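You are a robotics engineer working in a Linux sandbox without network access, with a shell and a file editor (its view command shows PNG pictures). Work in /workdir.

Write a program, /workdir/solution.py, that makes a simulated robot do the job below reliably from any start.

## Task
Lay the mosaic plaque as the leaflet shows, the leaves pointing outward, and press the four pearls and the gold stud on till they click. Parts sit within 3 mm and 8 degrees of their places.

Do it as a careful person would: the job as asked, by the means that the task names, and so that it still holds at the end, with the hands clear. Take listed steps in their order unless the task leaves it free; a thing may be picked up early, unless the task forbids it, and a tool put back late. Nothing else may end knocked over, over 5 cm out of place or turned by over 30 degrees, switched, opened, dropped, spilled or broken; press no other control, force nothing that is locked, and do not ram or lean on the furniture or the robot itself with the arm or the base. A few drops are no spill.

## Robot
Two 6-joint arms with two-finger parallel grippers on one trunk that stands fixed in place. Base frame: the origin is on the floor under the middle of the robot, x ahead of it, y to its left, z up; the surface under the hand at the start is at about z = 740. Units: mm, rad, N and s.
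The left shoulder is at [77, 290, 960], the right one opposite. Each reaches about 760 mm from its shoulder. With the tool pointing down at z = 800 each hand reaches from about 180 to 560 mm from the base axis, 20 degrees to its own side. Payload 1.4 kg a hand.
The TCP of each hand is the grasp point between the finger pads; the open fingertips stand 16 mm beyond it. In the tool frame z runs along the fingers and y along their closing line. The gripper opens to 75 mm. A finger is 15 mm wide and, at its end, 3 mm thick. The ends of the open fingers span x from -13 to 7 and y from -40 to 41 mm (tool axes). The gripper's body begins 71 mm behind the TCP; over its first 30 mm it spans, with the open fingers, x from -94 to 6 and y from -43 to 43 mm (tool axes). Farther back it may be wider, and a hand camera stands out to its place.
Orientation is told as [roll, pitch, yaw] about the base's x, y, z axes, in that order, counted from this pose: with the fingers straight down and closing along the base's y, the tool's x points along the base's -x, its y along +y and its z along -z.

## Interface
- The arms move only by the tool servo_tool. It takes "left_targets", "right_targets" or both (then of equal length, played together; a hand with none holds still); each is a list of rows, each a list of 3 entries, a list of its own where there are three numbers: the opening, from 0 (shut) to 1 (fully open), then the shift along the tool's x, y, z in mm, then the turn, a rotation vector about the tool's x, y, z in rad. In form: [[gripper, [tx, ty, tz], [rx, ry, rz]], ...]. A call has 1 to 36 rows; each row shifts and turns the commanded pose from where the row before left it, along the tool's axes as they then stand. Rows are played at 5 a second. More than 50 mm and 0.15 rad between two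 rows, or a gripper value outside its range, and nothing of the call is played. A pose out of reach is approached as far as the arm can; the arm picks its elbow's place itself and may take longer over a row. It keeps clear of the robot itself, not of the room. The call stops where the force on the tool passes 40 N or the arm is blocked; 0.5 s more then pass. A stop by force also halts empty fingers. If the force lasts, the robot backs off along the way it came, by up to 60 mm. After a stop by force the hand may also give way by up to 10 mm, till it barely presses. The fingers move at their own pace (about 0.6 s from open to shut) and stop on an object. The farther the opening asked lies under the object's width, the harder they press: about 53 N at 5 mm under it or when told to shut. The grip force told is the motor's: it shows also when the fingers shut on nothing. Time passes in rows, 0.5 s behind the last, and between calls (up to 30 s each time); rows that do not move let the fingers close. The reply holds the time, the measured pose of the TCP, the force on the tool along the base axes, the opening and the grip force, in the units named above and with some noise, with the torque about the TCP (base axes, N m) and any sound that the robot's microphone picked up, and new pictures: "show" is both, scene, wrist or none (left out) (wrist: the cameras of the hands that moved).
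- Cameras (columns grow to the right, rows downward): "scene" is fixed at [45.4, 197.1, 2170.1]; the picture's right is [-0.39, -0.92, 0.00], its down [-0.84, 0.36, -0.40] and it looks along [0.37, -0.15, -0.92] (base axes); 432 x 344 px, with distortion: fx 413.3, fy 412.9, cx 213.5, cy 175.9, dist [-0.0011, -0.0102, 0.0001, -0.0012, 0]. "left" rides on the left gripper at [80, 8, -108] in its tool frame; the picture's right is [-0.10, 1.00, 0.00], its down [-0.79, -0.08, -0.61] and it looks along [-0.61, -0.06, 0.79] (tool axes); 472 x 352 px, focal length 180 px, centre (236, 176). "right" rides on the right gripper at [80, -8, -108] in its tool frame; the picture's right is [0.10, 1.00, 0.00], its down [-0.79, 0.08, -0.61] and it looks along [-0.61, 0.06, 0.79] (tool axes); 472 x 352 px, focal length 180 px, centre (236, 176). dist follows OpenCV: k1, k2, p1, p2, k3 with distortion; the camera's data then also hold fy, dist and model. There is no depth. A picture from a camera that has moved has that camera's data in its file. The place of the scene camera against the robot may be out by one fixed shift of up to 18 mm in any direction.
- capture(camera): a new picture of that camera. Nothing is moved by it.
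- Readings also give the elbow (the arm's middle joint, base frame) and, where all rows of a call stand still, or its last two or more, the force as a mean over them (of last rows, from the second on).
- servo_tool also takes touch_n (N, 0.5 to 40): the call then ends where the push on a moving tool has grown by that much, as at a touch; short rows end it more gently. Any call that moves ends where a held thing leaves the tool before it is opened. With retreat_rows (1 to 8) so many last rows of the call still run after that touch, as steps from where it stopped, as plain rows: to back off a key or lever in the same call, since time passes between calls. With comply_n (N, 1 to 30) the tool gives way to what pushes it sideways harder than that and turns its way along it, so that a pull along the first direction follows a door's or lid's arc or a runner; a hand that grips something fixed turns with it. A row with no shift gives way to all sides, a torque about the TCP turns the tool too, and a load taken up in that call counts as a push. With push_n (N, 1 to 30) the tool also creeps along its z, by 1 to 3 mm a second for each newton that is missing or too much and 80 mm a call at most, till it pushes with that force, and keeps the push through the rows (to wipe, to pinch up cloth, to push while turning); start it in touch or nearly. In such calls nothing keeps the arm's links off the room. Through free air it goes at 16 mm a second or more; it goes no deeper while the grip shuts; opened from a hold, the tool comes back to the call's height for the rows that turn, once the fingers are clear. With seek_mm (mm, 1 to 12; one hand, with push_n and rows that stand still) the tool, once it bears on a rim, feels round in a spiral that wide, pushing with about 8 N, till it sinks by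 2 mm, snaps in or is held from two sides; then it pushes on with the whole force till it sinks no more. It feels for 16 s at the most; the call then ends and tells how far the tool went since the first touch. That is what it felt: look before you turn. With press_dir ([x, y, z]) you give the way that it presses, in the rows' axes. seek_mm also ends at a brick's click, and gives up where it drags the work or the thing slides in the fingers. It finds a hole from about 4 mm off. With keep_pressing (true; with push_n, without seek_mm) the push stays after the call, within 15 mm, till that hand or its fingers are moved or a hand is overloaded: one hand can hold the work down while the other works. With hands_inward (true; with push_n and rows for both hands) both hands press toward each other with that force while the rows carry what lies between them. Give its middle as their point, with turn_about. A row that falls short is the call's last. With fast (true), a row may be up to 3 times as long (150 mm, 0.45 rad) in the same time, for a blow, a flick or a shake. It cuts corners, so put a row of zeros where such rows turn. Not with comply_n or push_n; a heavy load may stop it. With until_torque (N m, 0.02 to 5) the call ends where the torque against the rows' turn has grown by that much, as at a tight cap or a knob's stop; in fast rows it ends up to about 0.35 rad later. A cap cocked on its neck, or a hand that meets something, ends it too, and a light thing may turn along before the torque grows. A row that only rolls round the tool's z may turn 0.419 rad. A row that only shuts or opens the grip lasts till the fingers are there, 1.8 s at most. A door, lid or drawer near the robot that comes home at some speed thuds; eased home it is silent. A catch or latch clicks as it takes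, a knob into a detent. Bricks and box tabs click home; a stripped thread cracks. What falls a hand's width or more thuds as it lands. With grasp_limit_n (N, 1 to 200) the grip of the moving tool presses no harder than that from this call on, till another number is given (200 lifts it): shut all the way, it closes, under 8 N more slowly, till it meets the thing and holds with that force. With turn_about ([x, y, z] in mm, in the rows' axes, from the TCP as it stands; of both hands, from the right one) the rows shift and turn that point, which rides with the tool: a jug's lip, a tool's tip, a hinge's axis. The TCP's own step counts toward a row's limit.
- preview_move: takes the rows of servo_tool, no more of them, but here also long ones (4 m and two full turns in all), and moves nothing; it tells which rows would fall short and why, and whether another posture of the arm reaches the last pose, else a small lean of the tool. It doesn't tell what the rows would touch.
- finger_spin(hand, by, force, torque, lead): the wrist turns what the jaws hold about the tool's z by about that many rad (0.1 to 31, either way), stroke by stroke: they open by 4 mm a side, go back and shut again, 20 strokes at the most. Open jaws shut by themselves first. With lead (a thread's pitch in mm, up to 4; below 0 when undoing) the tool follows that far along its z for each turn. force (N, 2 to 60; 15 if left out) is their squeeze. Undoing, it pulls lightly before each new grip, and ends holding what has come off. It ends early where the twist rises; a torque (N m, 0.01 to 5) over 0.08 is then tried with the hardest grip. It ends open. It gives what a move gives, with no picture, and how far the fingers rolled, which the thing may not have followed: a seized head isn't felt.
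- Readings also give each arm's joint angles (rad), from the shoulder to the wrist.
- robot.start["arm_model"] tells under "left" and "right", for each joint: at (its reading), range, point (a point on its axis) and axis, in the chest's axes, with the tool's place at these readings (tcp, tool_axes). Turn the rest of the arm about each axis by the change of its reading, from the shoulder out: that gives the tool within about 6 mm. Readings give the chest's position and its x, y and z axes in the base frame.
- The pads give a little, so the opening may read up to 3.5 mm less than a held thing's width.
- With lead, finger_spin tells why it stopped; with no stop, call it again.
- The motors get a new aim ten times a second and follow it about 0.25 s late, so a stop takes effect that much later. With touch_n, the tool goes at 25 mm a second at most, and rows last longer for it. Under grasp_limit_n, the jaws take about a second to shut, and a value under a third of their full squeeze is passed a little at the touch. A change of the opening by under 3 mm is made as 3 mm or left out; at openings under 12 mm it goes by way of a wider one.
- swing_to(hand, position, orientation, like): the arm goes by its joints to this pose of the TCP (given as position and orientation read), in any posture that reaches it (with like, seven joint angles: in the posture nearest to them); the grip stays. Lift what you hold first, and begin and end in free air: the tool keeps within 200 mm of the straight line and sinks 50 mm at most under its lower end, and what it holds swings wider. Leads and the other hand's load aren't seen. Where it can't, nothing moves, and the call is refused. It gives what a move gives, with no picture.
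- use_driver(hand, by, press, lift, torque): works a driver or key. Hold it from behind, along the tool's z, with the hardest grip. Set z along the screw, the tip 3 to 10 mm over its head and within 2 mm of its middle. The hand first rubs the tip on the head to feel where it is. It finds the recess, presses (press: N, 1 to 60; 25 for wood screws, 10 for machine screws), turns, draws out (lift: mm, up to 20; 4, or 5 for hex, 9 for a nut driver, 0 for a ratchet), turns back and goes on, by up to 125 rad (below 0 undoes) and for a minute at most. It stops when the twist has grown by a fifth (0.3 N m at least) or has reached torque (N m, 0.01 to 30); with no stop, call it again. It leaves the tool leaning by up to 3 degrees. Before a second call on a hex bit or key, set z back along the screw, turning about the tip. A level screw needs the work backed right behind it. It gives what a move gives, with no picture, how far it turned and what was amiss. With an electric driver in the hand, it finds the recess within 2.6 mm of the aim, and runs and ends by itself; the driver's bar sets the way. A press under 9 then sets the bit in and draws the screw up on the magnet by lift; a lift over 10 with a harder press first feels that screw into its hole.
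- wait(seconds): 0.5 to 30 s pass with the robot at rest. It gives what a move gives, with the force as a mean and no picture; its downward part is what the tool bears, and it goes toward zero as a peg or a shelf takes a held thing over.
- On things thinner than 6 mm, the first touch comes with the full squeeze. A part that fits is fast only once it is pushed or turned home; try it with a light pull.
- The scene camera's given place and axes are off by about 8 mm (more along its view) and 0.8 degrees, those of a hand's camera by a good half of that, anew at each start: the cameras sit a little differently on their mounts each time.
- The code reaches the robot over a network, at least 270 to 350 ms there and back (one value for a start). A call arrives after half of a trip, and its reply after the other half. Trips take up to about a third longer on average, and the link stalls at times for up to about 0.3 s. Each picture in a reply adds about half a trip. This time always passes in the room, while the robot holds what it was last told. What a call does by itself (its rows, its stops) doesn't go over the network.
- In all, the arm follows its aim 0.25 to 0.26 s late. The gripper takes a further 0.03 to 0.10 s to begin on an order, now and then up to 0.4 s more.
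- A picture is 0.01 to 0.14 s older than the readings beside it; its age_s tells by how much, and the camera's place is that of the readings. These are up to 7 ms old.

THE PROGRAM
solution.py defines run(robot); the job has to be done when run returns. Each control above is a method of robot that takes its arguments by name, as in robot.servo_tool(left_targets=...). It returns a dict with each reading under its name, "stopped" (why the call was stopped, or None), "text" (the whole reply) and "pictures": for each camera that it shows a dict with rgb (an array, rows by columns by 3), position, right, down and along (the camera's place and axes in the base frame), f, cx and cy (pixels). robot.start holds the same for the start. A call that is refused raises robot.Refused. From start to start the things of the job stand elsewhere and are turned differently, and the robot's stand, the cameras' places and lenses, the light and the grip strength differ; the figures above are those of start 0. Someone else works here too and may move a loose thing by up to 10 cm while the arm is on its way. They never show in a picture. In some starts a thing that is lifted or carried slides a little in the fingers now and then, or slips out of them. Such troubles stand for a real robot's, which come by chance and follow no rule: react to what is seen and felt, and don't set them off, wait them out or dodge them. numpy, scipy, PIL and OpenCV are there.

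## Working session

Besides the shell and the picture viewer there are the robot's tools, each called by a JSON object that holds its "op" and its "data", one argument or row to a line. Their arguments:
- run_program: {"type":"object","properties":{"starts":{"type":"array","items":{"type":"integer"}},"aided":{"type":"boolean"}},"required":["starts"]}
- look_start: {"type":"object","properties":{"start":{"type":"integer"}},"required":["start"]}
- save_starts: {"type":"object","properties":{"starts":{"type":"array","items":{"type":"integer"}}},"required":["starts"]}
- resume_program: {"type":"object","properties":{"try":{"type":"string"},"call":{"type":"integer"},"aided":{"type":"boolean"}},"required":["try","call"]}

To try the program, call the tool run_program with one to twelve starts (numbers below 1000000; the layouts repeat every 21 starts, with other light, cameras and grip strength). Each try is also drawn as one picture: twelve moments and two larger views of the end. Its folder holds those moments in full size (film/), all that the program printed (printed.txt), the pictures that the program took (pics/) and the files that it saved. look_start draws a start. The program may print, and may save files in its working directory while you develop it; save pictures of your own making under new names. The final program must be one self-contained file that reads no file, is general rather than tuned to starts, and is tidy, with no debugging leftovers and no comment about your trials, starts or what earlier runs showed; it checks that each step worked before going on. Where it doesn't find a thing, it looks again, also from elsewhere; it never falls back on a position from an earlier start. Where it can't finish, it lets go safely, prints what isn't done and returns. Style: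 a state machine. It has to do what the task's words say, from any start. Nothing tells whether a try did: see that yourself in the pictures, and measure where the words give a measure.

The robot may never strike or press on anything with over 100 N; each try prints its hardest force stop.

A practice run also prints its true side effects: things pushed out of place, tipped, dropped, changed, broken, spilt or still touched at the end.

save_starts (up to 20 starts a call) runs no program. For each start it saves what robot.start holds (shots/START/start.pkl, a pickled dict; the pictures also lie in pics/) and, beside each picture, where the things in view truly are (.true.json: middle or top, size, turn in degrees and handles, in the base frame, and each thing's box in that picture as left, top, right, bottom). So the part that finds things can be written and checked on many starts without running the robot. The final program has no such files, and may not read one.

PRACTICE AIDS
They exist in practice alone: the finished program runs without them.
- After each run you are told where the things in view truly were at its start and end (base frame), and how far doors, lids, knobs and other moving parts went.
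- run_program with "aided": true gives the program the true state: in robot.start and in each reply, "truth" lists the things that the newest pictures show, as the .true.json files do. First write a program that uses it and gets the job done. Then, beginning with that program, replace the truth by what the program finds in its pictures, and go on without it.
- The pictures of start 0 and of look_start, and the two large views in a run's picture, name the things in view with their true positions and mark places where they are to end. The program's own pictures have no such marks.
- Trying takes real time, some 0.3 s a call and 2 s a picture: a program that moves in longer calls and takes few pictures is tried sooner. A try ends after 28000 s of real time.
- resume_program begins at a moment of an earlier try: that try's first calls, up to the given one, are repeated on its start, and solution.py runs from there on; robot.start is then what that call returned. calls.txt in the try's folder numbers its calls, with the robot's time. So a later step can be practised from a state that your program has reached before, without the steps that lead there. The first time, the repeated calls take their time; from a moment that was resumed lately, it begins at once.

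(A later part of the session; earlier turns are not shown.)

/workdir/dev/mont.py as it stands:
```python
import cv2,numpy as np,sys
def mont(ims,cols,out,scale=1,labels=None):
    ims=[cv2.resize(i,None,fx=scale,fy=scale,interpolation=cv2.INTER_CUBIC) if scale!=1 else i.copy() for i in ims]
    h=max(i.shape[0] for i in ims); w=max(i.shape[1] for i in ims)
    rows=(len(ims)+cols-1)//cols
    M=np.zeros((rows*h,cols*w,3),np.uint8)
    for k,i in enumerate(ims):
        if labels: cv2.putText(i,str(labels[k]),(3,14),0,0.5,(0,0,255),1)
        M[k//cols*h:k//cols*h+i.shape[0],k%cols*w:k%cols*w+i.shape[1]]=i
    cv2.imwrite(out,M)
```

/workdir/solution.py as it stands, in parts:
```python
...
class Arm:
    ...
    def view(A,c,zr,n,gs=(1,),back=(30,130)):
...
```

View /workdir/v/a.png

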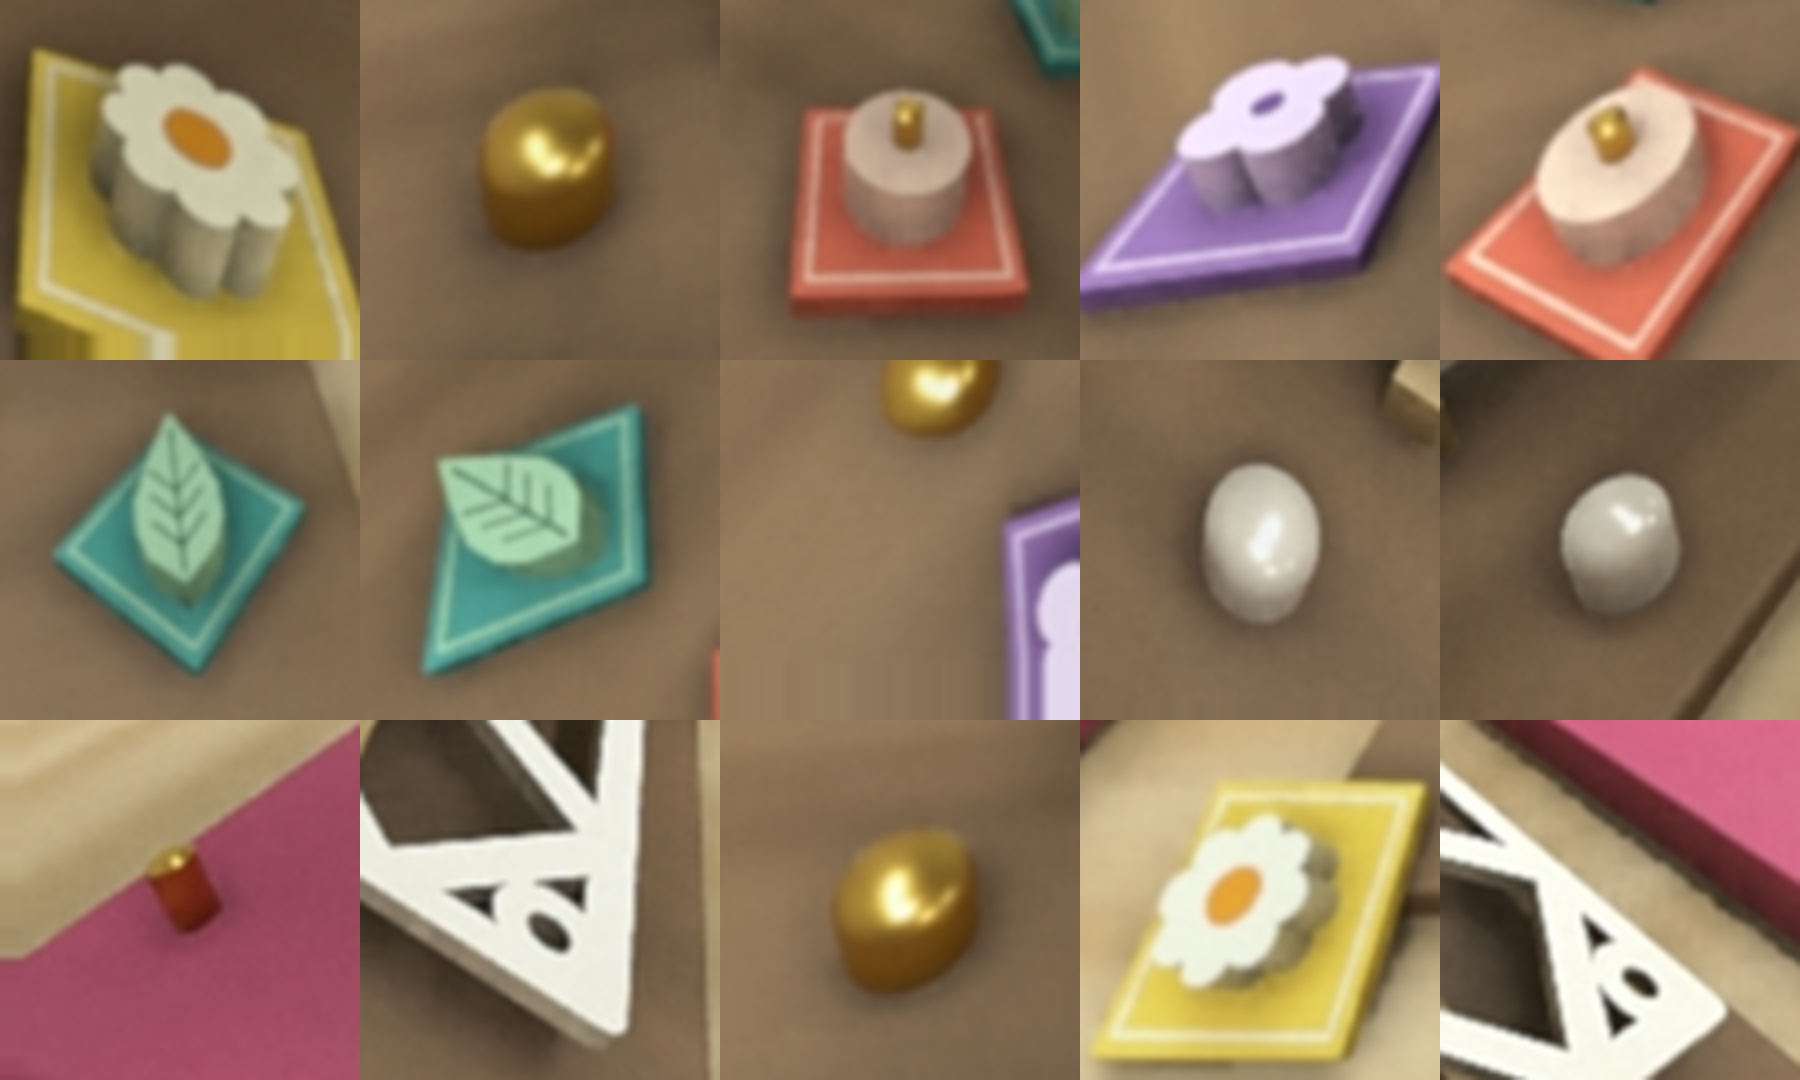

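```bash
mkdir -p /workdir/src && cd /workdir && cat > src/a_math.py <<'EOF'
import cv2
import numpy as np
from scipy.optimize import least_squares
from scipy.spatial.transform import Rotation

cv2.setNumThreads(1)

# ---------------------------------------------------------------------------
# Poses: 4 x 4 matrices, in mm and rad
# ---------------------------------------------------------------------------

UP = np.array([0.0, 0.0, 1.0])
DOWN_AXES = np.diag([-1.0, 1.0, -1.0])


def rotation(vector):
    return cv2.Rodrigues(np.asarray(vector, float))[0]


def rotation_vector(matrix):
    return Rotation.from_matrix(matrix[:3, :3]).as_rotvec()


def pose(position=(0, 0, 0), axes=np.eye(3)):
    result = np.eye(4)
    result[:3, :3], result[:3, 3] = axes, position
    return result


def flat_pose(x, y, z, yaw=0.0):
    return pose((x, y, z), rotation(UP * yaw))


def step_pose(step):
    """The pose of a small step: three shifts, then a rotation vector."""
    return pose(step[:3], rotation(step[3:6]))


def pose_step(transform):
    return np.r_[transform[:3, 3], rotation_vector(transform)]


def inverse(transform):
    return pose(-transform[:3, :3].T @ transform[:3, 3], transform[:3, :3].T)


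def apply(transform, points):
    return np.asarray(points, float) @ transform[:3, :3].T + transform[:3, 3]


def yaw_of(transform):
    return np.arctan2(transform[1, 0], transform[0, 0])


def tilt_of(transform):
    return np.arccos(np.clip(transform[2, 2], -1, 1))


def wrap(angle, period=2 * np.pi):
    return (angle + period / 2) % period - period / 2


def unit(vector):
    return vector / (np.linalg.norm(vector, axis=-1, keepdims=True) + 1e-12)

EOF
cat > src/b_shape.py <<'EOF'

# ---------------------------------------------------------------------------
# Shapes of the parts
# ---------------------------------------------------------------------------

class Shape:
    """Coloured faces, with points along their edges for matching against a picture."""

    def __init__(self, spacing):
        self.spacing = spacing
        self.vertices, self.faces, self.paints = [], [], {}

    def face(self, outlines, normal, colour, layer, surface=None):
        """Faces of one surface blend into each other; higher layers hide lower ones."""
        loops = []
        for outline in outlines:
            loops.append(len(self.vertices) + np.arange(len(outline)))
            self.vertices.extend(outline)
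        rise = int(round(2.4 * normal[2]))
        sector = int(round(np.arctan2(normal[1], normal[0]) / (np.pi / 4))) % 8 if normal[2] < 0.95 else -1
        shade = 0.6 + 0.4 * max(rise, 0) / 2
        paint = self.paints.setdefault((colour, sector, rise), (len(self.paints), np.array(colour) * shade))[0]
        self.faces.append((loops, normal, paint, layer, surface or ("own", len(self.faces))))

    def decal(self, outlines, z, colour, layer):
        self.face([np.c_[o, np.full(len(o), z)] for o in outlines], UP, colour, layer)

    def prism(self, outlines, bottom, top, colour, layer):
        """The first outline is the outer one, the others are holes; all run anticlockwise."""
        for index, outline in enumerate(outlines):
            surface = ("wall", len(self.faces))
            for a, b in zip(outline, np.roll(outline, -1, 0)):
                normal = unit(np.array([b[1] - a[1], a[0] - b[0], 0])) * (-1 if index else 1)
                self.face([[(*a, bottom), (*b, bottom), (*b, top), (*a, top)]], normal, colour, layer, surface)
        self.decal(outlines, top, colour, layer + 1)

    def lathe(self, profile, colour, layer, centre=(0, 0), sides=20):
        """A round body, from (radius, height) pairs that run from its foot to its top."""
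        surface = ("lathe", len(self.faces))
        ring = circle(1, sides)
        for (r0, z0), (r1, z1) in zip(profile, profile[1:]):
            for a, b in zip(ring, np.roll(ring, -1, 0)):
                normal = unit(np.r_[unit(a + b) * (z1 - z0), r0 - r1])
                corners = [(*(centre + a * r0), z0), (*(centre + b * r0), z0),
                           (*(centre + b * r1), z1), (*(centre + a * r1), z1)]
                self.face([corners], normal, colour, layer, surface)

    def finish(self):
        self.vertices = np.array(self.vertices, float)
        self.loops = [f[0] for f in self.faces]
        self.normals = np.array([f[1] for f in self.faces])
        self.paint = np.array([f[2] for f in self.faces])
        self.layer = np.array([f[3] for f in self.faces])
        surfaces = {}
        self.surface = np.array([surfaces.setdefault(f[4], len(surfaces)) for f in self.faces])
        self.middles = np.array([self.vertices[loops[0]].mean(0) for loops in self.loops])
        self.colours = np.array([colour for _, colour in self.paints.values()])
        edges = np.array([(a, b, face) for face, loops in enumerate(self.loops)
                          for loop in loops for a, b in zip(loop, np.roll(loop, -1))])
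        spans = self.vertices[edges[:, 1]] - self.vertices[edges[:, 0]]
        lengths = np.linalg.norm(spans, axis=1)
        counts = np.ceil(lengths / self.spacing - 1e-6).astype(int)
        owner = np.repeat(np.arange(len(edges)), counts)
        share = np.concatenate([(np.arange(n) + 0.5) / n for n in counts if n])
        self.edge_ends, self.edge_share = edges[owner, :2], share
        self.edge_points = self.vertices[edges[owner, 0]] + spans[owner] * share[:, None]
        self.edge_spans = spans[owner] / counts[owner, None]
        self.edge_face = edges[owner, 2]
        return self


def circle(radius, sides=20):
    angles = np.arange(sides) * 2 * np.pi / sides
    return radius * np.c_[np.cos(angles), np.sin(angles)]


def square(side):
    return side / 2 * np.array([(1.0, 1), (-1, 1), (-1, -1), (1, -1)])


def diamond(side):
    return circle(side / np.sqrt(2), 4)


def quarter_turns(outline):
    return [np.asarray(outline, float) @ rotation(UP * k * np.pi / 2)[:2, :2].T for k in range(4)]


def flower(petals, reach, radius, phase=0.0, steps=5):
    """The outline of overlapping round petals whose middles lie at the given reach."""
    half = np.pi / petals
    notch = reach * np.cos(half) + np.sqrt(radius ** 2 - (reach * np.sin(half)) ** 2)
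    spread = np.arctan2(notch * np.sin(half), notch * np.cos(half) - reach)
    arc = np.linspace(-spread, spread, steps + 1)[:-1]
    petal = reach + radius * np.exp(1j * arc)
    points = np.concatenate([petal * np.exp(1j * (phase + 2 * half * k)) for k in range(petals)])
    return np.c_[points.real, points.imag]

EOF
cat > src/c_fit.py <<'EOF'

# ---------------------------------------------------------------------------
# Fitting shapes to a picture
# ---------------------------------------------------------------------------

class View:
    """A hand camera's picture, with the camera's pose and a mask of what the hand hides."""

    def __init__(self, picture, camera, blur=0.9):
        self.rgb = np.asarray(picture["rgb"], np.float32)
        self.focal = float(picture["f"])
        self.centre = np.array([picture["cx"], picture["cy"]]) - 0.5
        self.size = np.array(self.rgb.shape[1::-1])
        self.camera, self.blur = camera, blur
        self.hidden = np.zeros(self.rgb.shape[:2], np.uint8)
        self.gain = np.ones(3)

    def pixels(self, local):
        return local[..., :2] / np.maximum(local[..., 2:], 1e-3) * self.focal + self.centre

    def project(self, points):
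        return self.pixels(apply(inverse(self.camera), points))

    def rays(self, pixels):
        flat = (np.asarray(pixels, float) - self.centre) / self.focal
        return np.concatenate([flat, np.ones(flat.shape[:-1] + (1,))], -1) @ self.camera[:3, :3].T

    def on_plane(self, pixels, z):
        rays = self.rays(pixels)
        return self.camera[:3, 3] + rays * (z - self.camera[2, 3]) / np.minimum(rays[..., 2:], -1e-3)

    def shows(self, points, margin=3):
        local = apply(inverse(self.camera), np.atleast_2d(points))
        pixels = self.pixels(local)
        inside = (local[:, 2] > NEAR) & np.all((pixels > margin) & (pixels < self.size - 1 - margin), 1)
        at = np.clip(np.round(pixels), 0, self.size - 1).astype(int)
        return inside & (self.hidden[at[:, 1], at[:, 0]] == 0)


NEAR = 15.0


def clip_near(loop):
    kept = []
    for a, b in zip(loop, np.roll(loop, -1, 0)):
        if a[2] >= NEAR:
            kept.append(a)
        if (a[2] >= NEAR) != (b[2] >= NEAR):
            kept.append(a + (b - a) * (NEAR - a[2]) / (b[2] - a[2]))
    return np.array(kept).reshape(-1, 3)


class Sketch:
    """An enlarged drawing of a part of the picture that tells which face lies at each point."""

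    def __init__(self, view, bodies, low, high):
        self.low = low
        self.zoom = float(np.clip(1100 / np.sqrt(np.prod(high - low)), 3, 12))
        self.image = np.zeros((np.ceil((high - low) * self.zoom).astype(int) + 1)[::-1], np.uint16)
        queue, outlines, first_paint, first_surface, colours = [], [], 1, 1, [np.zeros((1, 3))]
        for index, (shape, place, rank) in enumerate(bodies):
            relative = inverse(view.camera) @ place
            local = apply(relative, shape.vertices)
            flat = self.fixed(view.pixels(local))
            outlines.append((local, flat, local[:, 2].min() < NEAR))
            sight = shape.middles - inverse(relative)[:3, 3]
            distance = np.linalg.norm(sight, axis=1)
            for face in np.flatnonzero(np.sum(sight * shape.normals, 1) < 0):
                queue.append((rank, shape.layer[face], -distance[face], index, face,
                              first_paint + shape.paint[face], first_surface + shape.surface[face]))
            first_paint += len(shape.colours)
            first_surface += shape.surface.max() + 1
            colours.append(shape.colours)
        queue.sort()
        self.number = [np.zeros(len(body[0].loops), int) for body in bodies]
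        for number, (_, _, _, index, face, _, _) in enumerate(queue, 1):
            self.number[index][face] = number
            local, flat, close = outlines[index]
            loops = bodies[index][0].loops[face]
            if close:
                loops = [self.fixed(view.pixels(clip_near(local[loop]))) for loop in loops]
            else:
                loops = [flat[loop] for loop in loops]
            loops = [loop for loop in loops if len(loop) > 2]
            if loops:
                cv2.fillPoly(self.image, loops, number, shift=3)
        self.body = np.array([-1] + [entry[3] for entry in queue])
        self.paint = np.array([0] + [entry[5] for entry in queue])
        self.surface = np.array([0] + [entry[6] for entry in queue])
        self.colours = np.concatenate(colours) * view.gain

    def fixed(self, pixels):
        return np.round(np.clip((pixels - self.low) * self.zoom, -6e4, 6e4) * 8).astype(np.int32)

    def faces_at(self, pixels):
        at = np.round((pixels - self.low) * self.zoom).astype(int)
        return self.image[np.clip(at[..., 1], 0, self.image.shape[0] - 1),
                          np.clip(at[..., 0], 0, self.image.shape[1] - 1)]


def visible_edges(view, bodies, active, margin, most):
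    """Edge points of the active bodies that the picture should show, with their normals in it."""
    found = []
    for index in range(active):
        shape, place, _ = bodies[index]
        points = apply(place, shape.edge_points)
        chosen = np.flatnonzero(view.shows(points))
        pixels = view.project(points[chosen])
        along = view.project(points[chosen] + shape.edge_spans[chosen] @ place[:3, :3].T * 0.1) - pixels
        found.append((np.full(len(chosen), index), chosen, points[chosen], pixels, along * 10))
    body, sample, points, pixels, along = (np.concatenate(part) for part in zip(*found))
    if len(pixels) < 6:
        return None
    sketch = Sketch(view, bodies, pixels.min(0) - margin, pixels.max(0) + margin)
    own = np.concatenate([sketch.number[i][bodies[i][0].edge_face[f[1]]] for i, f in enumerate(found)])
    normals = unit(along[:, ::-1] * (1, -1))
    sides = np.array([sketch.faces_at(pixels + normals * side * 1.6 / sketch.zoom) for side in (-1, 1)])
    inner, outer = sides.max(0), sides.min(0)
    seen = np.flatnonzero((own > 0) & (inner >= own) & (outer < own) & (sketch.surface[inner] == sketch.surface[own])
                          & (sketch.surface[outer] != sketch.surface[own]))
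    if len(seen) < 6:
        return None
    run = np.cumsum(np.linalg.norm(along[seen], axis=1))
    seen = seen[np.unique(np.floor(run / max(1.5, run[-1] / most)), return_index=True)[1]]
    return sketch, body[seen], sample[seen], points[seen], pixels[seen], normals[seen]


def match_edges(view, bodies, active, scale, search, most=450):
    """Slide the expected colours across each edge till they match the picture.

    bodies holds (shape, pose, painting rank); edges are taken from the first `active` of them.
    """
    half, step = 6, 0.5 * scale
    edges = visible_edges(view, bodies, active, 6 * scale, most)
    if edges is None:
        return None
    sketch, body, sample, points, pixels, normals = edges
    count = len(pixels)
    across = np.arange(-half, half + 1) * step
    fine = (np.arange(-44, 44) + 0.5) * step / 4
    spread = np.exp(-0.5 * ((across[:, None] - fine) / np.hypot(view.blur, 0.8 * (scale - 1))) ** 2)
    spread = (spread / spread.sum(1, keepdims=True)).astype(np.float32)
    used, paint = np.unique(np.r_[0, sketch.paint[sketch.faces_at(
        pixels[:, None] + normals[:, None] * fine[:, None])].ravel()], return_inverse=True)
    cover = spread @ np.eye(len(used), dtype=np.float32)[paint[1:].reshape(count, -1)]
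    backdrop, cover = cover[..., 0], cover[..., 1:]

    reach = int(np.ceil(search / step))
    line = np.arange(-half - reach, half + reach + 1) * step
    where = (pixels[:, None] + normals[:, None] * line[:, None]).astype(np.float32)
    image = view.rgb if scale == 1 else cv2.GaussianBlur(view.rgb, (0, 0), 0.8 * (scale - 1))
    profile = cv2.remap(image, where, None, cv2.INTER_LINEAR, borderMode=cv2.BORDER_REPLICATE)
    covered = cv2.remap(view.hidden, where, None, cv2.INTER_NEAREST, borderValue=1)[:, reach:-reach] > 0
    weight = (np.cos(np.linspace(-1.25, 1.25, len(across))) ** 2 * ~covered).astype(np.float32)
    weight /= weight.sum(1, keepdims=True) + 1e-6
    windows = np.lib.stride_tricks.sliding_window_view(profile, len(across), 1)

    def without_backdrop(values):
        share = (weight * backdrop)[:, None] @ values / (np.sum(weight * backdrop ** 2, 1) + 1e-4)[:, None, None]
        return values - backdrop[..., None] * share

    nominal = sketch.colours[used[1:]].astype(np.float32)
    colours, trust = nominal, np.ones(count, np.float32)
    design = without_backdrop(cover)
    best = np.full(count, reach)
    for attempt in range(2):
        if attempt or search < 2:
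            seen = without_backdrop(windows[np.arange(count), best].transpose(0, 2, 1))
            weighted = (design * (weight * trust[:, None])[..., None]).reshape(-1, len(nominal))
            normal = weighted.T @ design.reshape(-1, len(nominal))
            right = weighted.T @ seen.reshape(-1, 3)
            prior = nominal * np.clip(np.sum(nominal * right, 0) / (np.sum(nominal * (normal @ nominal), 0) + 1), 0.4, 2)
            hold = 0.1 if search < 2 else 2.0
            colours = np.linalg.solve(normal + hold * np.eye(len(nominal)), right + hold * prior).astype(np.float32)
        expected = design @ colours
        energy = np.einsum("nt,ntc->n", weight, expected ** 2)[:, None]
        power = np.einsum("nsct,nt->ns", windows ** 2, weight)
        behind = np.einsum("nsct,nt->nsc", windows, weight * backdrop)
        agreement = np.einsum("nsct,ntc->ns", windows, expected * weight[..., None])
        stiff = 0.02 * energy + 1
        cost = (power - np.sum(behind ** 2, 2) / (np.sum(weight * backdrop ** 2, 1)[:, None] + 1e-4)
                - (agreement + stiff) ** 2 / (energy + stiff) + stiff)
        contrast = power - np.sum(np.einsum("nsct,nt->nsc", windows, weight) ** 2, 2)
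        misfit = (np.maximum(cost, 0) + 40) / (contrast + 40)
        best = np.argmin(misfit + 0.15 * (np.arange(-reach, reach + 1) / reach) ** 2 * (search >= 2), 1)
        best = np.clip(best, 1, 2 * reach - 1)
        before, at, after = (misfit[np.arange(count), best + k] for k in (-1, 0, 1))
        trust = (np.clip(1 - at / 0.7, 0, 1) ** 2).astype(np.float32)
    bend = np.maximum(before + after - 2 * at, 1e-6)
    offset = (best - reach + np.clip((before - after) / (2 * bend), -1, 1)) * step
    sigma = scale * np.sqrt(0.1 ** 2 + 0.06 * at / bend)
    good = (at < 0.6) & (at <= np.minimum(before, after)) & (covered.mean(1) < 0.3)
    return dict(body=body, sample=sample, points=points, pixels=pixels, normals=normals,
                offset=offset, sigma=sigma, good=good, misfit=at, open=covered.mean(1) < 0.3)


def edge_jacobian(view, place, points, normals):
    """How edge points move along their normals when the body takes a step in its own axes."""
    local = apply(inverse(view.camera), points)
    pull = np.c_[normals, -np.sum(normals * local[:, :2], 1) / local[:, 2]] * view.focal / local[:, 2:]
    pull = pull @ view.camera[:3, :3].T @ place[:3, :3]
    return np.c_[pull, np.cross(apply(inverse(place), points), pull)]


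class Fit:
    """A fitted pose, its information matrix and the share of the edges that agree with it."""

    def __init__(self, place, information=np.zeros((6, 6)), score=0.0, count=0, misfit=1.0):
        self.pose, self.information, self.score, self.count, self.misfit = place, information, score, count, misfit


COARSE = ((2, 7), (1.5, 4), (1, 2.5), (1, 1.5), (1, 1.5))
FINE = ((1, 3), (1, 1.5), (1, 1.5))
WIDE = ((4, 22), (4, 14), (3, 9)) + COARSE


def fit_pose(views, shape, guess, slack, stages=FINE, others=(), rank=1, prior=None):
    """Refine a body's pose in one or more views.

    slack holds how far the pose may be off the prior (or the guess): three shifts and
    three turns in the body's axes. others are (shape, pose, rank) of the things around it.
    """
    place = guess
    prior = guess if prior is None else prior
    stiffness = np.diag(1 / np.asarray(slack, float) ** 2) if np.ndim(slack) == 1 else slack
    for scale, search in stages:
        matches = [(view, match_edges(view, [(shape, place, rank), *others], 1, scale, search)) for view in views]
        matches = [(view, m) for view, m in matches if m is not None]
        if not matches:
            return Fit(guess)
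        jacobian = np.concatenate([edge_jacobian(view, place, m["points"], m["normals"]) for view, m in matches])
        offset, sigma, good, misfit, exposed = (np.concatenate([m[key] for _, m in matches])
                                                for key in ("offset", "sigma", "good", "misfit", "open"))
        away = pose_step(inverse(prior) @ place)
        step = np.zeros(6)
        for width in np.geomspace(search, 0.45 * scale, 6):
            rest = offset - jacobian @ step
            weight = good / (1 + (rest / width) ** 2) ** 2 / (2 * sigma) ** 2
            information = jacobian.T @ (jacobian * weight[:, None])
            step = np.linalg.solve(information + stiffness, jacobian.T @ (weight * offset) - stiffness @ away)
        place = place @ step_pose(step)
    agree = good & (np.abs(offset - jacobian @ step) < 0.7)
    total = max(exposed.sum(), 1)
    return Fit(place, information, agree.sum() / total, int(agree.sum()),
               np.where(agree, misfit, 0.7)[exposed].sum() / total)

EOF
cat > dev/parts0.py <<'EOF'
PINK,WHITE,GOLD,PEARL=(205,90,125),(235,233,220),(190,145,50),(200,195,185)
G=dict(side=204,thick=18,peg=80,pegr=2.5,pegh=12,pegc=1.0,
  lside=184,lthick=5,a=29.0,cell=35,inner=86,holer=3,ringr=6.5,lpeg=80,
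  tside=34,tthick=4,line_o=29.6,line_i=27.6,kh=16,
  dr=7.5,dp=3.6,dc=3.6,cr=5.5,cp=5.3,cc=2.,pr=10,tpr=2.5,tph=23,
  l0=15,l1=-13,w1=3.,w2=5.5,w3=7,w4=6.8,w5=4.5,
  rr=8,rh=9.5,rt=15,sr=8,sh=9.5,st=15)
def base_shape(g=G):
    s=Shape(2.5); s.prism([square(g['side'])],-g['thick'],0,PINK,0)
    for c in square(2*g['peg']): s.lathe([(g['pegr'],0),(g['pegr'],g['pegh']-g['pegc']),(g['pegr']-g['pegc'],g['pegh']),(0,g['pegh'])],(190,80,40),4,c,10)
    return s.finish()
def lattice_shape(g=G):
    a=g['a'];h=g['cell']/np.sqrt(2);e=g['inner']
    cells=[(0,0)]+[tuple(c) for c in square(2*a)]+[tuple(c) for c in circle(2*a,4)]+[tuple(c) for c in square(4*a)]
    holes=[diamond(g['cell'])+c for c in cells]
    for y in(-a,a):
        d=e-(3*a-h); holes+=quarter_turns([(3*a-h,y),(e,y-d),(e,y+d)])
    holes+=[circle(g['holer'],12)+c for c in square(2*g['lpeg'])]
    s=Shape(2.5); s.prism([square(g['lside'])]+holes,0,g['lthick'],WHITE,2); return s.finish()
def tile_shape(kind,g=G):
    plate,knob={'daisy':((215,190,70),(238,238,215)),'clover':((150,110,185),(228,210,235)),'leaf':((65,150,140),(160,215,170)),'pegged':((220,105,85),(245,210,185))}[kind]
    s=Shape(1.2); t=g['tthick']; s.prism([diamond(g['tside'])],0,t,plate,0)
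    s.decal([diamond(g['line_o']),diamond(g['line_i'])],t,tuple(k+1 for k in knob),2)
    if kind=='daisy': s.prism([flower(8,g['dr'],g['dp'],steps=4)],t,g['kh'],knob,4); s.decal([circle(g['dc'],12)],g['kh'],(225,150,45),6)
    if kind=='clover': s.prism([flower(4,g['cr'],g['cp'],steps=7)],t,g['kh'],knob,4); s.decal([circle(g['cc'],10)],g['kh'],plate,6)
    if kind=='pegged':
        s.prism([circle(g['pr'])],t,g['kh'],knob,4); s.lathe([(g['tpr'],g['kh']),(g['tpr'],g['tph']-1),(g['tpr']-1,g['tph']),(0,g['tph'])],GOLD,6,sides=10)
    if kind=='leaf':
        ys=np.linspace(g['l0'],g['l1'],7); w=np.array([0,g['w1'],g['w2'],g['w3'],g['w4'],g['w5'],0])
        o=np.r_[np.c_[-w,ys][:-1],np.c_[w,ys][::-1][:-1]]
        s.prism([o],t,g['kh'],knob,4)
    return s.finish()
def cap_shape(kind,g=G):
    r,h,t=(g['rr'],g['rh'],g['rt']) if kind=='pearl' else (g['sr'],g['sh'],g['st'])
    s=Shape(1.2); s.lathe([(r,0)]+[(r*np.cos(a),h+(t-h)*np.sin(a)) for a in np.linspace(0,np.pi/2,5)],PEARL if kind=='pearl' else GOLD,4); return s.finish()
EOF
cat > dev/common.py <<'EOF'
import os
os.environ['OMP_NUM_THREADS']='1';os.environ['OPENBLAS_NUM_THREADS']='1'
import sys,pickle,time,glob,json
sys.path.insert(0,'/workdir/dev')
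from mont import mont
for f in ['src/a_math.py','src/b_shape.py','src/c_fit.py','dev/parts0.py']: exec(compile(open('/workdir/'+f).read(),f,'exec'))
np.set_printoptions(precision=2,suppress=True,linewidth=200)
def read_cam(p): return pose(p['position'],Rotation.from_matrix(np.c_[p['right'],p['down'],p['along']]).as_matrix())
def dark_mask(v):
    m=(v.rgb.max(2)<75).astype(np.uint8); m[:150]=0; m=cv2.morphologyEx(m,cv2.MORPH_OPEN,np.ones((3,3)))
    n,l=cv2.connectedComponents(m); keep=np.unique(l[255:,130:380]); m=np.isin(l,keep[keep>0]).astype(np.uint8); m[260:]=1
    return cv2.dilate(m,np.ones((5,5)))
def overlay(v,bodies,z=3,active=None,crop=None):
    im=cv2.resize(v.rgb[:,:,::-1].astype(np.uint8),None,fx=z,fy=z,interpolation=cv2.INTER_CUBIC)
    m=match_edges(v,bodies,active or len(bodies),1,1.5,3000)
    if m is not None:
        for p,g,o in zip(m['pixels'],m['good'],m['offset']):
            cv2.circle(im,tuple(np.round(((p+.5)*z-.5)*4).astype(int)),3,(0,255,0) if g and abs(o)<.7 else (255,0,0),-1,cv2.LINE_AA,2)
        if crop:
            c=(m['pixels'].min(0)+m['pixels'].max(0))/2*z; im=cv2.getRectSubPix(im,(crop,crop),tuple(c))
    return cv2.rotate(im,cv2.ROTATE_180)
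def truth(S):
    T=S['truth']; return T['things'] if isinstance(T,dict) else T
EOF
cat > dev/t2.py <<'EOF'
from common import *
S,L=pickle.load(open('runs/006_start0/log.pkl','rb'))
T=truth(S); b=[t for t in T if t['name']=='plaque base'][0]; l=[t for t in T if 'lattice' in t['name']][0]
B=flat_pose(*b['centre'][:2],758,np.radians(b['yaw'])); LT=flat_pose(*l['centre'][:2],760,np.radians(l['yaw']))
bs=base_shape(); ls=lattice_shape(); ims=[]
for i in [14,16,20,22,25,29,32,37,1,2,3,5]:
    side,_,_,r=L[i]; p=r['pictures'][side]; v=View(p,read_cam(p)); v.hidden=dark_mask(v)
    sh,P=(bs,B) if i>13 else (ls,LT)
    t=time.time(); f=fit_pose([v],sh,P,[30,30,30,.1,.1,.1],WIDE); 
    d=pose_step(inverse(f.pose@inverse(P)@v.camera)@v.camera)
    print(i,round(time.time()-t,2),round(f.score,2),f.count,d[:3],np.degrees(d[3:]))
    ims.append(overlay(v,[(sh,f.pose,1)],1)[100:])
mont(ims,4,'v/a.png')
EOF
python3 dev/t2.py
```

```text
14 0.09 0.71 290 [-20.1    0.44   2.67] [-2.3   3.96 -0.42]
16 0.08 0.67 266 [-21.46  -2.72   0.67] [-3.79  2.04 -5.72]
20 0.08 0.67 268 [-22.91  -1.8    5.91] [-2.77  4.64 -1.17]
22 0.06 0.74 219 [-21.24 -11.33   3.16] [-4.19  2.58 -4.64]
25 0.08 0.86 338 [-21.34  -5.49   4.38] [-4.17  2.71 -3.98]
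29 0.07 0.63 252 [-3.6  -2.92 -4.55] [-0.8   0.7  -0.61]
32 0.08 0.63 254 [-5.94 -4.1  -4.69] [-0.01  1.15  0.18]
37 0.07 0.72 302 [-2.49 -2.55 -4.22] [-0.14  0.93 -0.11]
1 0.08 0.68 306 [-16.85  -1.36  -0.19] [-1.86  4.01 -0.44]
2 0.08 0.73 330 [-9.98  1.92  6.47] [-0.8   0.84 -7.61]
3 0.09 0.71 320 [-10.54  -0.44   5.74] [-0.43  1.11 -8.11]
5 0.08 0.57 257 [-16.99  -6.69   3.92] [-3.8   3.88 -2.34]
```

View /workdir/v/a.png

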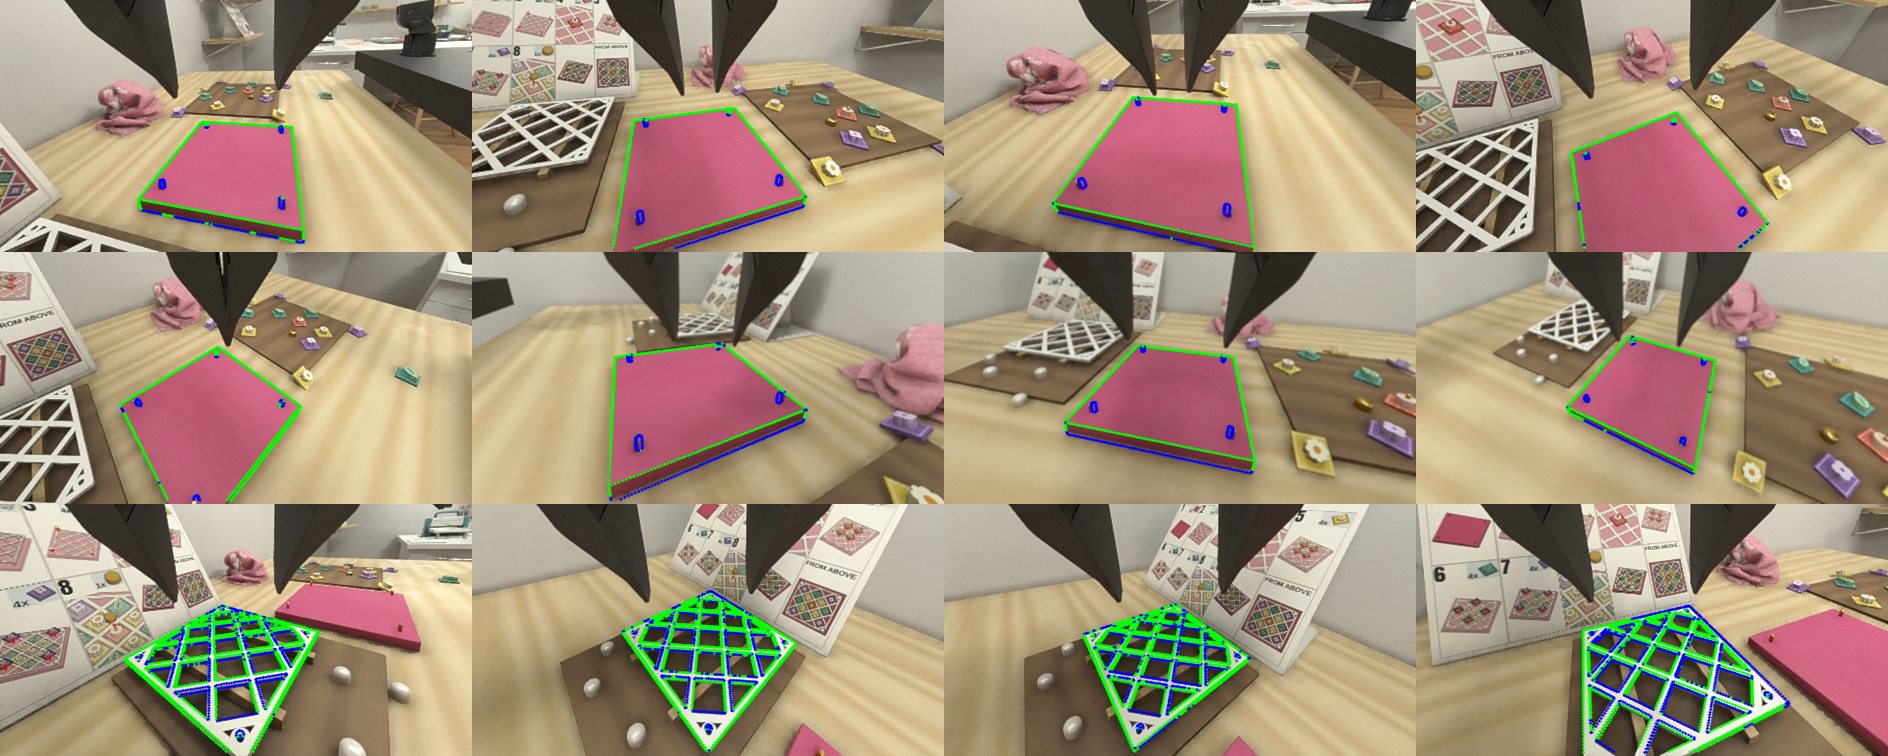

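```bash
cd /workdir && cat >> dev/common.py <<'EOF'
def geom_fit(build,g,names,items,iters=6,search=(4,3,2,1.5,1.5,1.5),slack=(30,30,30,.1,.1,.1),verbose=True):
    """items: list of [views, pose]"""
    for it in range(iters):
        sh=build(g); D=[]
        for n in names:
            g2=dict(g); g2[n]+=0.01; dv=(build(g2).vertices-sh.vertices)/0.01
            D.append(dv[sh.edge_ends[:,0]]*(1-sh.edge_share[:,None])+dv[sh.edge_ends[:,1]]*sh.edge_share[:,None])
        D=np.array(D); H=np.eye(len(names))*1.0; b=np.zeros(len(names)); sc=[]
        s=search[min(it,len(search)-1)]
        for item in items:
            vs,P=item[:2]; sl=item[2] if len(item)>2 else slack
            f=fit_pose(vs,sh,P,sl,((1,s),)); P=item[1]=f.pose; sc.append(f.score)
            Js=[];rs=[];ws=[]
            for v in vs:
                m=match_edges(v,[(sh,P,1)],1,1,s,1000)
                if m is None: continue
                Jp=edge_jacobian(v,P,m['points'],m['normals']); Jg=np.einsum('nk,pnk->np',Jp[:,:3],D[:,m['sample']])
                Js.append(np.c_[Jp,Jg]); rs.append(m['offset']); ws.append(m['good']/(1+(m['offset']/(s*0.5))**2)**2/m['sigma']**2)
            if not Js: continue
            Jm=np.concatenate(Js);r=np.concatenate(rs);w=np.concatenate(ws)
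            A=Jm.T@(Jm*w[:,None]); c=Jm.T@(w*r); A[:6,:6]+=np.diag(1/np.array(sl,float)**2)
            X=np.linalg.solve(A[:6,:6],np.c_[A[:6,6:],c[:6]]); H+=A[6:,6:]-A[6:,:6]@X[:,:-1]; b+=c[6:]-A[6:,:6]@X[:,-1]
        d=np.linalg.solve(H,b)
        for n,x in zip(names,d): g[n]+=x
    if verbose: print('score %.2f'%np.mean(sc),{n:round(float(g[n]),2) for n in names})
    return g
def load_views(run):
    S,L=pickle.load(open(f'runs/{run}/log.pkl','rb')); V=[]
    for side,_,_,r in L:
        p=r['pictures'][side]; v=View(p,read_cam(p)); v.hidden=dark_mask(v); v.r=r; v.side=side; V.append(v)
    return S,V
EOF
cat > dev/t3.py <<'EOF'
from common import *
for run in ['006_start0','006_start4','006_start15']:
    S,V=load_views(run); T=truth(S); b=[t for t in T if t['name']=='plaque base'][0]; l=[t for t in T if 'lattice' in t['name']][0]
    B=flat_pose(*b['centre'][:2],758,np.radians(b['yaw'])); LT=flat_pose(*l['centre'][:2],760,np.radians(l['yaw']))
    g=dict(G); g.update(thick=15,peg=82,pegh=12)
    bs=base_shape(g); ls=lattice_shape(g)
    it=[]
    for v in V[14:38]:
        f=fit_pose([v],bs,B,[30,30,30,.1,.1,.1],WIDE)
        if f.score>0.55 and v.shows(apply(f.pose,np.c_[square(190),np.zeros(4)])).sum()>=3: it.append([[v],f.pose])
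    print(len(it)); geom_fit(base_shape,g,['thick','peg','pegr','pegh'],it,8,(5,4,3,2,1.5))
    it=[]
    for v in V[0:14]:
        f=fit_pose([v],ls,LT,[30,30,30,.1,.1,.1],WIDE)
        if f.score>0.45: it.append([[v],f.pose])
    print(len(it)); geom_fit(lattice_shape,g,['lthick','a','cell','inner','holer','lpeg'],it,10,(4,3,3,2,2,1.5))
    if run=='006_start0':
        v,P=it[2][0][0],it[2][1]; out=[]
        for v,P in [(x[0][0],x[1]) for x in it[1:3]]:
            xs=np.arange(-100,100,.25); X,Y=np.meshgrid(xs,xs); px=v.project(apply(P,np.c_[X.ravel(),Y.ravel(),np.full(X.size,g['lthick'])])).reshape(X.shape+(2,)).astype(np.float32)
            out.append(cv2.remap(v.rgb,px,None,cv2.INTER_CUBIC).clip(0,255).astype(np.uint8)[:,:,::-1])
        mont(out,2,'v/a.png')
EOF
python3 dev/t3.py
```

```text
20
score 0.93 {'thick': 13.93, 'peg': 82.45, 'pegr': 2.18, 'pegh': 10.51}
11
score 0.99 {'lthick': 1.04, 'a': 29.57, 'cell': 34.2, 'inner': 85.43, 'holer': 2.71, 'lpeg': 81.67}
20
score 0.93 {'thick': 14.24, 'peg': 82.43, 'pegr': 2.16, 'pegh': 11.35}
12
score 0.97 {'lthick': 0.85, 'a': 29.6, 'cell': 34.35, 'inner': 85.48, 'holer': 2.79, 'lpeg': 81.72}
22
score 0.93 {'thick': 14.21, 'peg': 82.3, 'pegr': 2.28, 'pegh': 11.98}
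13
score 0.98 {'lthick': 0.68, 'a': 29.61, 'cell': 34.52, 'inner': 85.67, 'holer': 2.84, 'lpeg': 81.8}
```

View /workdir/v/a.png

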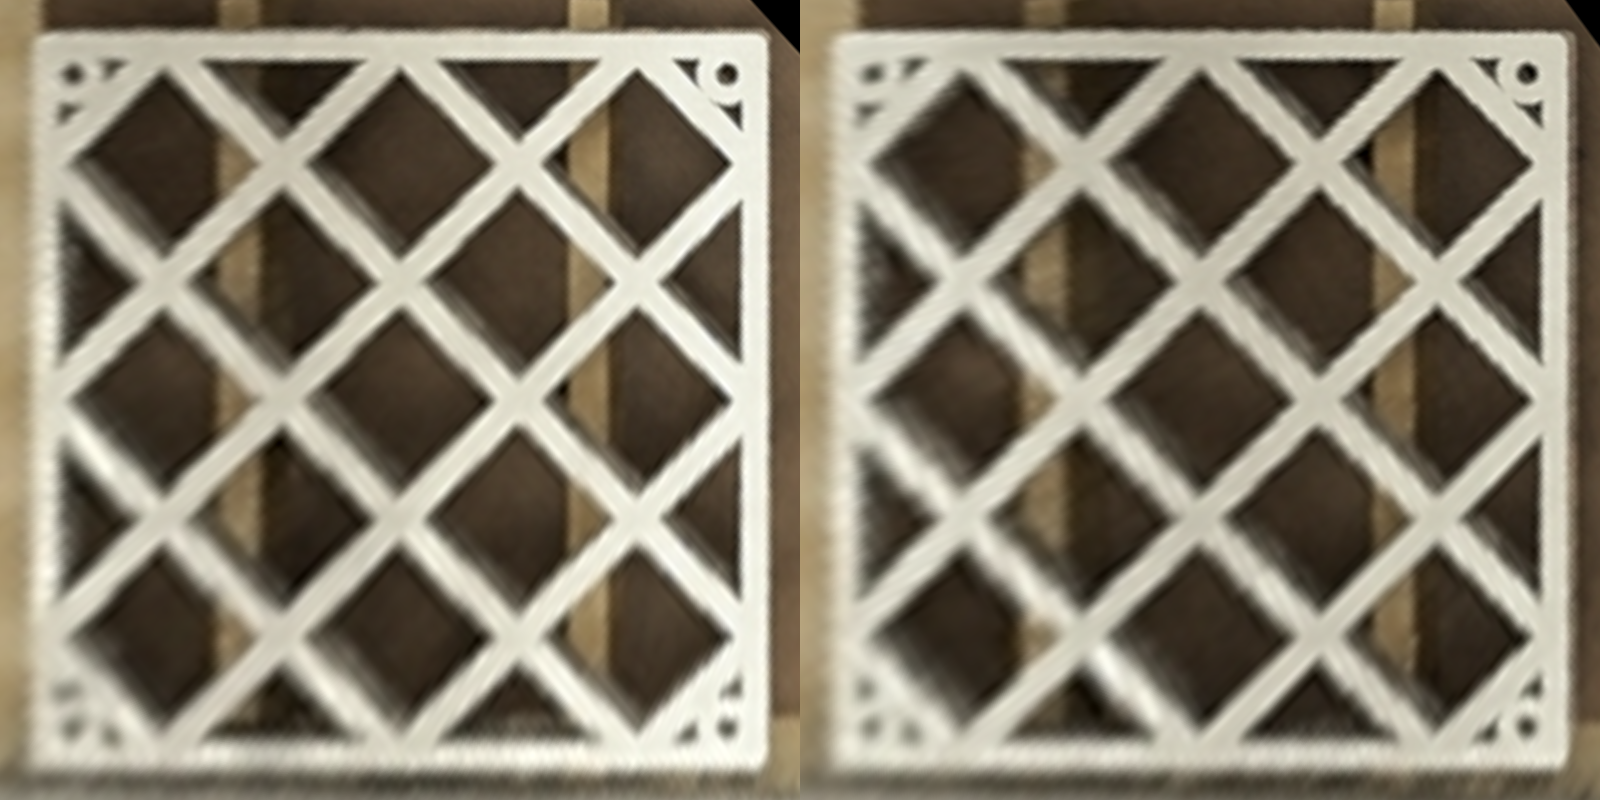

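```bash
cd /workdir && python3 - <<'EOF'
import re
s=open('src/c_fit.py').read()
s=s.replace('''    image = view.rgb if scale == 1 else cv2.GaussianBlur(view.rgb, (0, 0), 0.8 * (scale - 1))''','''    image = view.light if scale == 1 else cv2.GaussianBlur(view.light, (0, 0), 0.8 * (scale - 1))''')
s=s.replace('''        self.focal = float''','''        self.light = linear_light(self.rgb)
        self.focal = float''')
s=s.replace("self.colours = np.concatenate(colours) * view.gain","self.colours = linear_light(np.concatenate(colours) * view.gain)")
s=s.replace('''class View:''','''GAMMA = 2.2


def linear_light(rgb):
    return 160 * (rgb / 160) ** GAMMA


class View:''',1)
open('src/c_fit.py','w').write(s)
s=open('src/b_shape.py').read()
s=s.replace("def __init__(self, spacing):\n        self.spacing = spacing","def __init__(self, spacing, wall_shade=0.6):\n        self.spacing, self.wall_shade = spacing, wall_shade")
s=s.replace("shade = 0.6 + 0.4 * max(rise, 0) / 2","shade = self.wall_shade + (1 - self.wall_shade) * max(rise, 0) / 2")
open('src/b_shape.py','w').write(s)
s=open('dev/parts0.py').read()
s=s.replace("s=Shape(2.5); s.prism([square(g['lside'])]","s=Shape(2.5,0.4); s.prism([square(g['lside'])]")
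s=s.replace("thick=18,peg=80","thick=14,peg=82").replace("a=29.0","a=29.7").replace("lpeg=80","lpeg=82")
open('dev/parts0.py','w').write(s)
EOF
cat > dev/t3.py <<'EOF'
from common import *
import common
for gam in [1.0,1.6,2.2]:
  common.GAMMA=gam; print('gamma',gam)
  for run in ['006_start0','006_start4','006_start15']:
    S,V=load_views(run); T=truth(S); b=[t for t in T if t['name']=='plaque base'][0]; l=[t for t in T if 'lattice' in t['name']][0]
    B=flat_pose(*b['centre'][:2],758,np.radians(b['yaw'])); LT=flat_pose(*l['centre'][:2],760,np.radians(l['yaw']))
    g=dict(G)
    bs=base_shape(g); ls=lattice_shape(g)
    it=[]
    for v in V[14:38]:
        f=fit_pose([v],bs,B,[30,30,30,.1,.1,.1],WIDE)
        if f.score>0.55 and v.shows(apply(f.pose,np.c_[square(190),np.zeros(4)])).sum()>=3: it.append([[v],f.pose])
    geom_fit(base_shape,g,['thick','peg','pegr','pegh'],it,6,(3,2,1.5))
    it=[]
    for v in V[0:14]:
        f=fit_pose([v],ls,LT,[30,30,30,.1,.1,.1],WIDE)
        if f.score>0.45: it.append([[v],f.pose])
    geom_fit(lattice_shape,g,['a','cell','inner','holer','lpeg'],it,4,(1.5,))
EOF
python3 dev/t3.py
```

```text
gamma 1.0
score 0.93 {'thick': 13.95, 'peg': 82.46, 'pegr': 2.18, 'pegh': 10.7}
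score 0.93 {'a': 29.62, 'cell': 34.37, 'inner': 85.54, 'holer': 2.79, 'lpeg': 81.71}
score 0.93 {'thick': 14.27, 'peg': 82.42, 'pegr': 2.17, 'pegh': 11.66}
score 0.94 {'a': 29.63, 'cell': 34.46, 'inner': 85.57, 'holer': 2.83, 'lpeg': 81.75}
score 0.93 {'thick': 14.21, 'peg': 82.3, 'pegr': 2.28, 'pegh': 12.18}
score 0.90 {'a': 29.66, 'cell': 34.72, 'inner': 85.78, 'holer': 2.89, 'lpeg': 81.87}
gamma 1.6
score 0.92 {'thick': 14.09, 'peg': 82.42, 'pegr': 2.26, 'pegh': 11.2}
score 0.95 {'a': 29.64, 'cell': 34.56, 'inner': 85.66, 'holer': 2.88, 'lpeg': 81.79}
score 0.92 {'thick': 14.42, 'peg': 82.4, 'pegr': 2.22, 'pegh': 12.06}
score 0.93 {'a': 29.64, 'cell': 34.63, 'inner': 85.68, 'holer': 2.92, 'lpeg': 81.8}
score 0.91 {'thick': 14.34, 'peg': 82.3, 'pegr': 2.33, 'pegh': 12.56}
score 0.89 {'a': 29.66, 'cell': 34.75, 'inner': 85.8, 'holer': 2.9, 'lpeg': 81.88}
gamma 2.2
score 0.91 {'thick': 14.37, 'peg': 82.39, 'pegr': 2.28, 'pegh': 11.45}
score 0.93 {'a': 29.65, 'cell': 34.76, 'inner': 85.79, 'holer': 2.94, 'lpeg': 81.88}
score 0.90 {'thick': 14.61, 'peg': 82.39, 'pegr': 2.27, 'pegh': 12.28}
score 0.90 {'a': 29.66, 'cell': 34.78, 'inner': 85.79, 'holer': 2.96, 'lpeg': 81.86}
score 0.89 {'thick': 14.47, 'peg': 82.32, 'pegr': 2.34, 'pegh': 12.74}
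score 0.87 {'a': 29.65, 'cell': 34.78, 'inner': 85.8, 'holer': 2.9, 'lpeg': 81.89}
```

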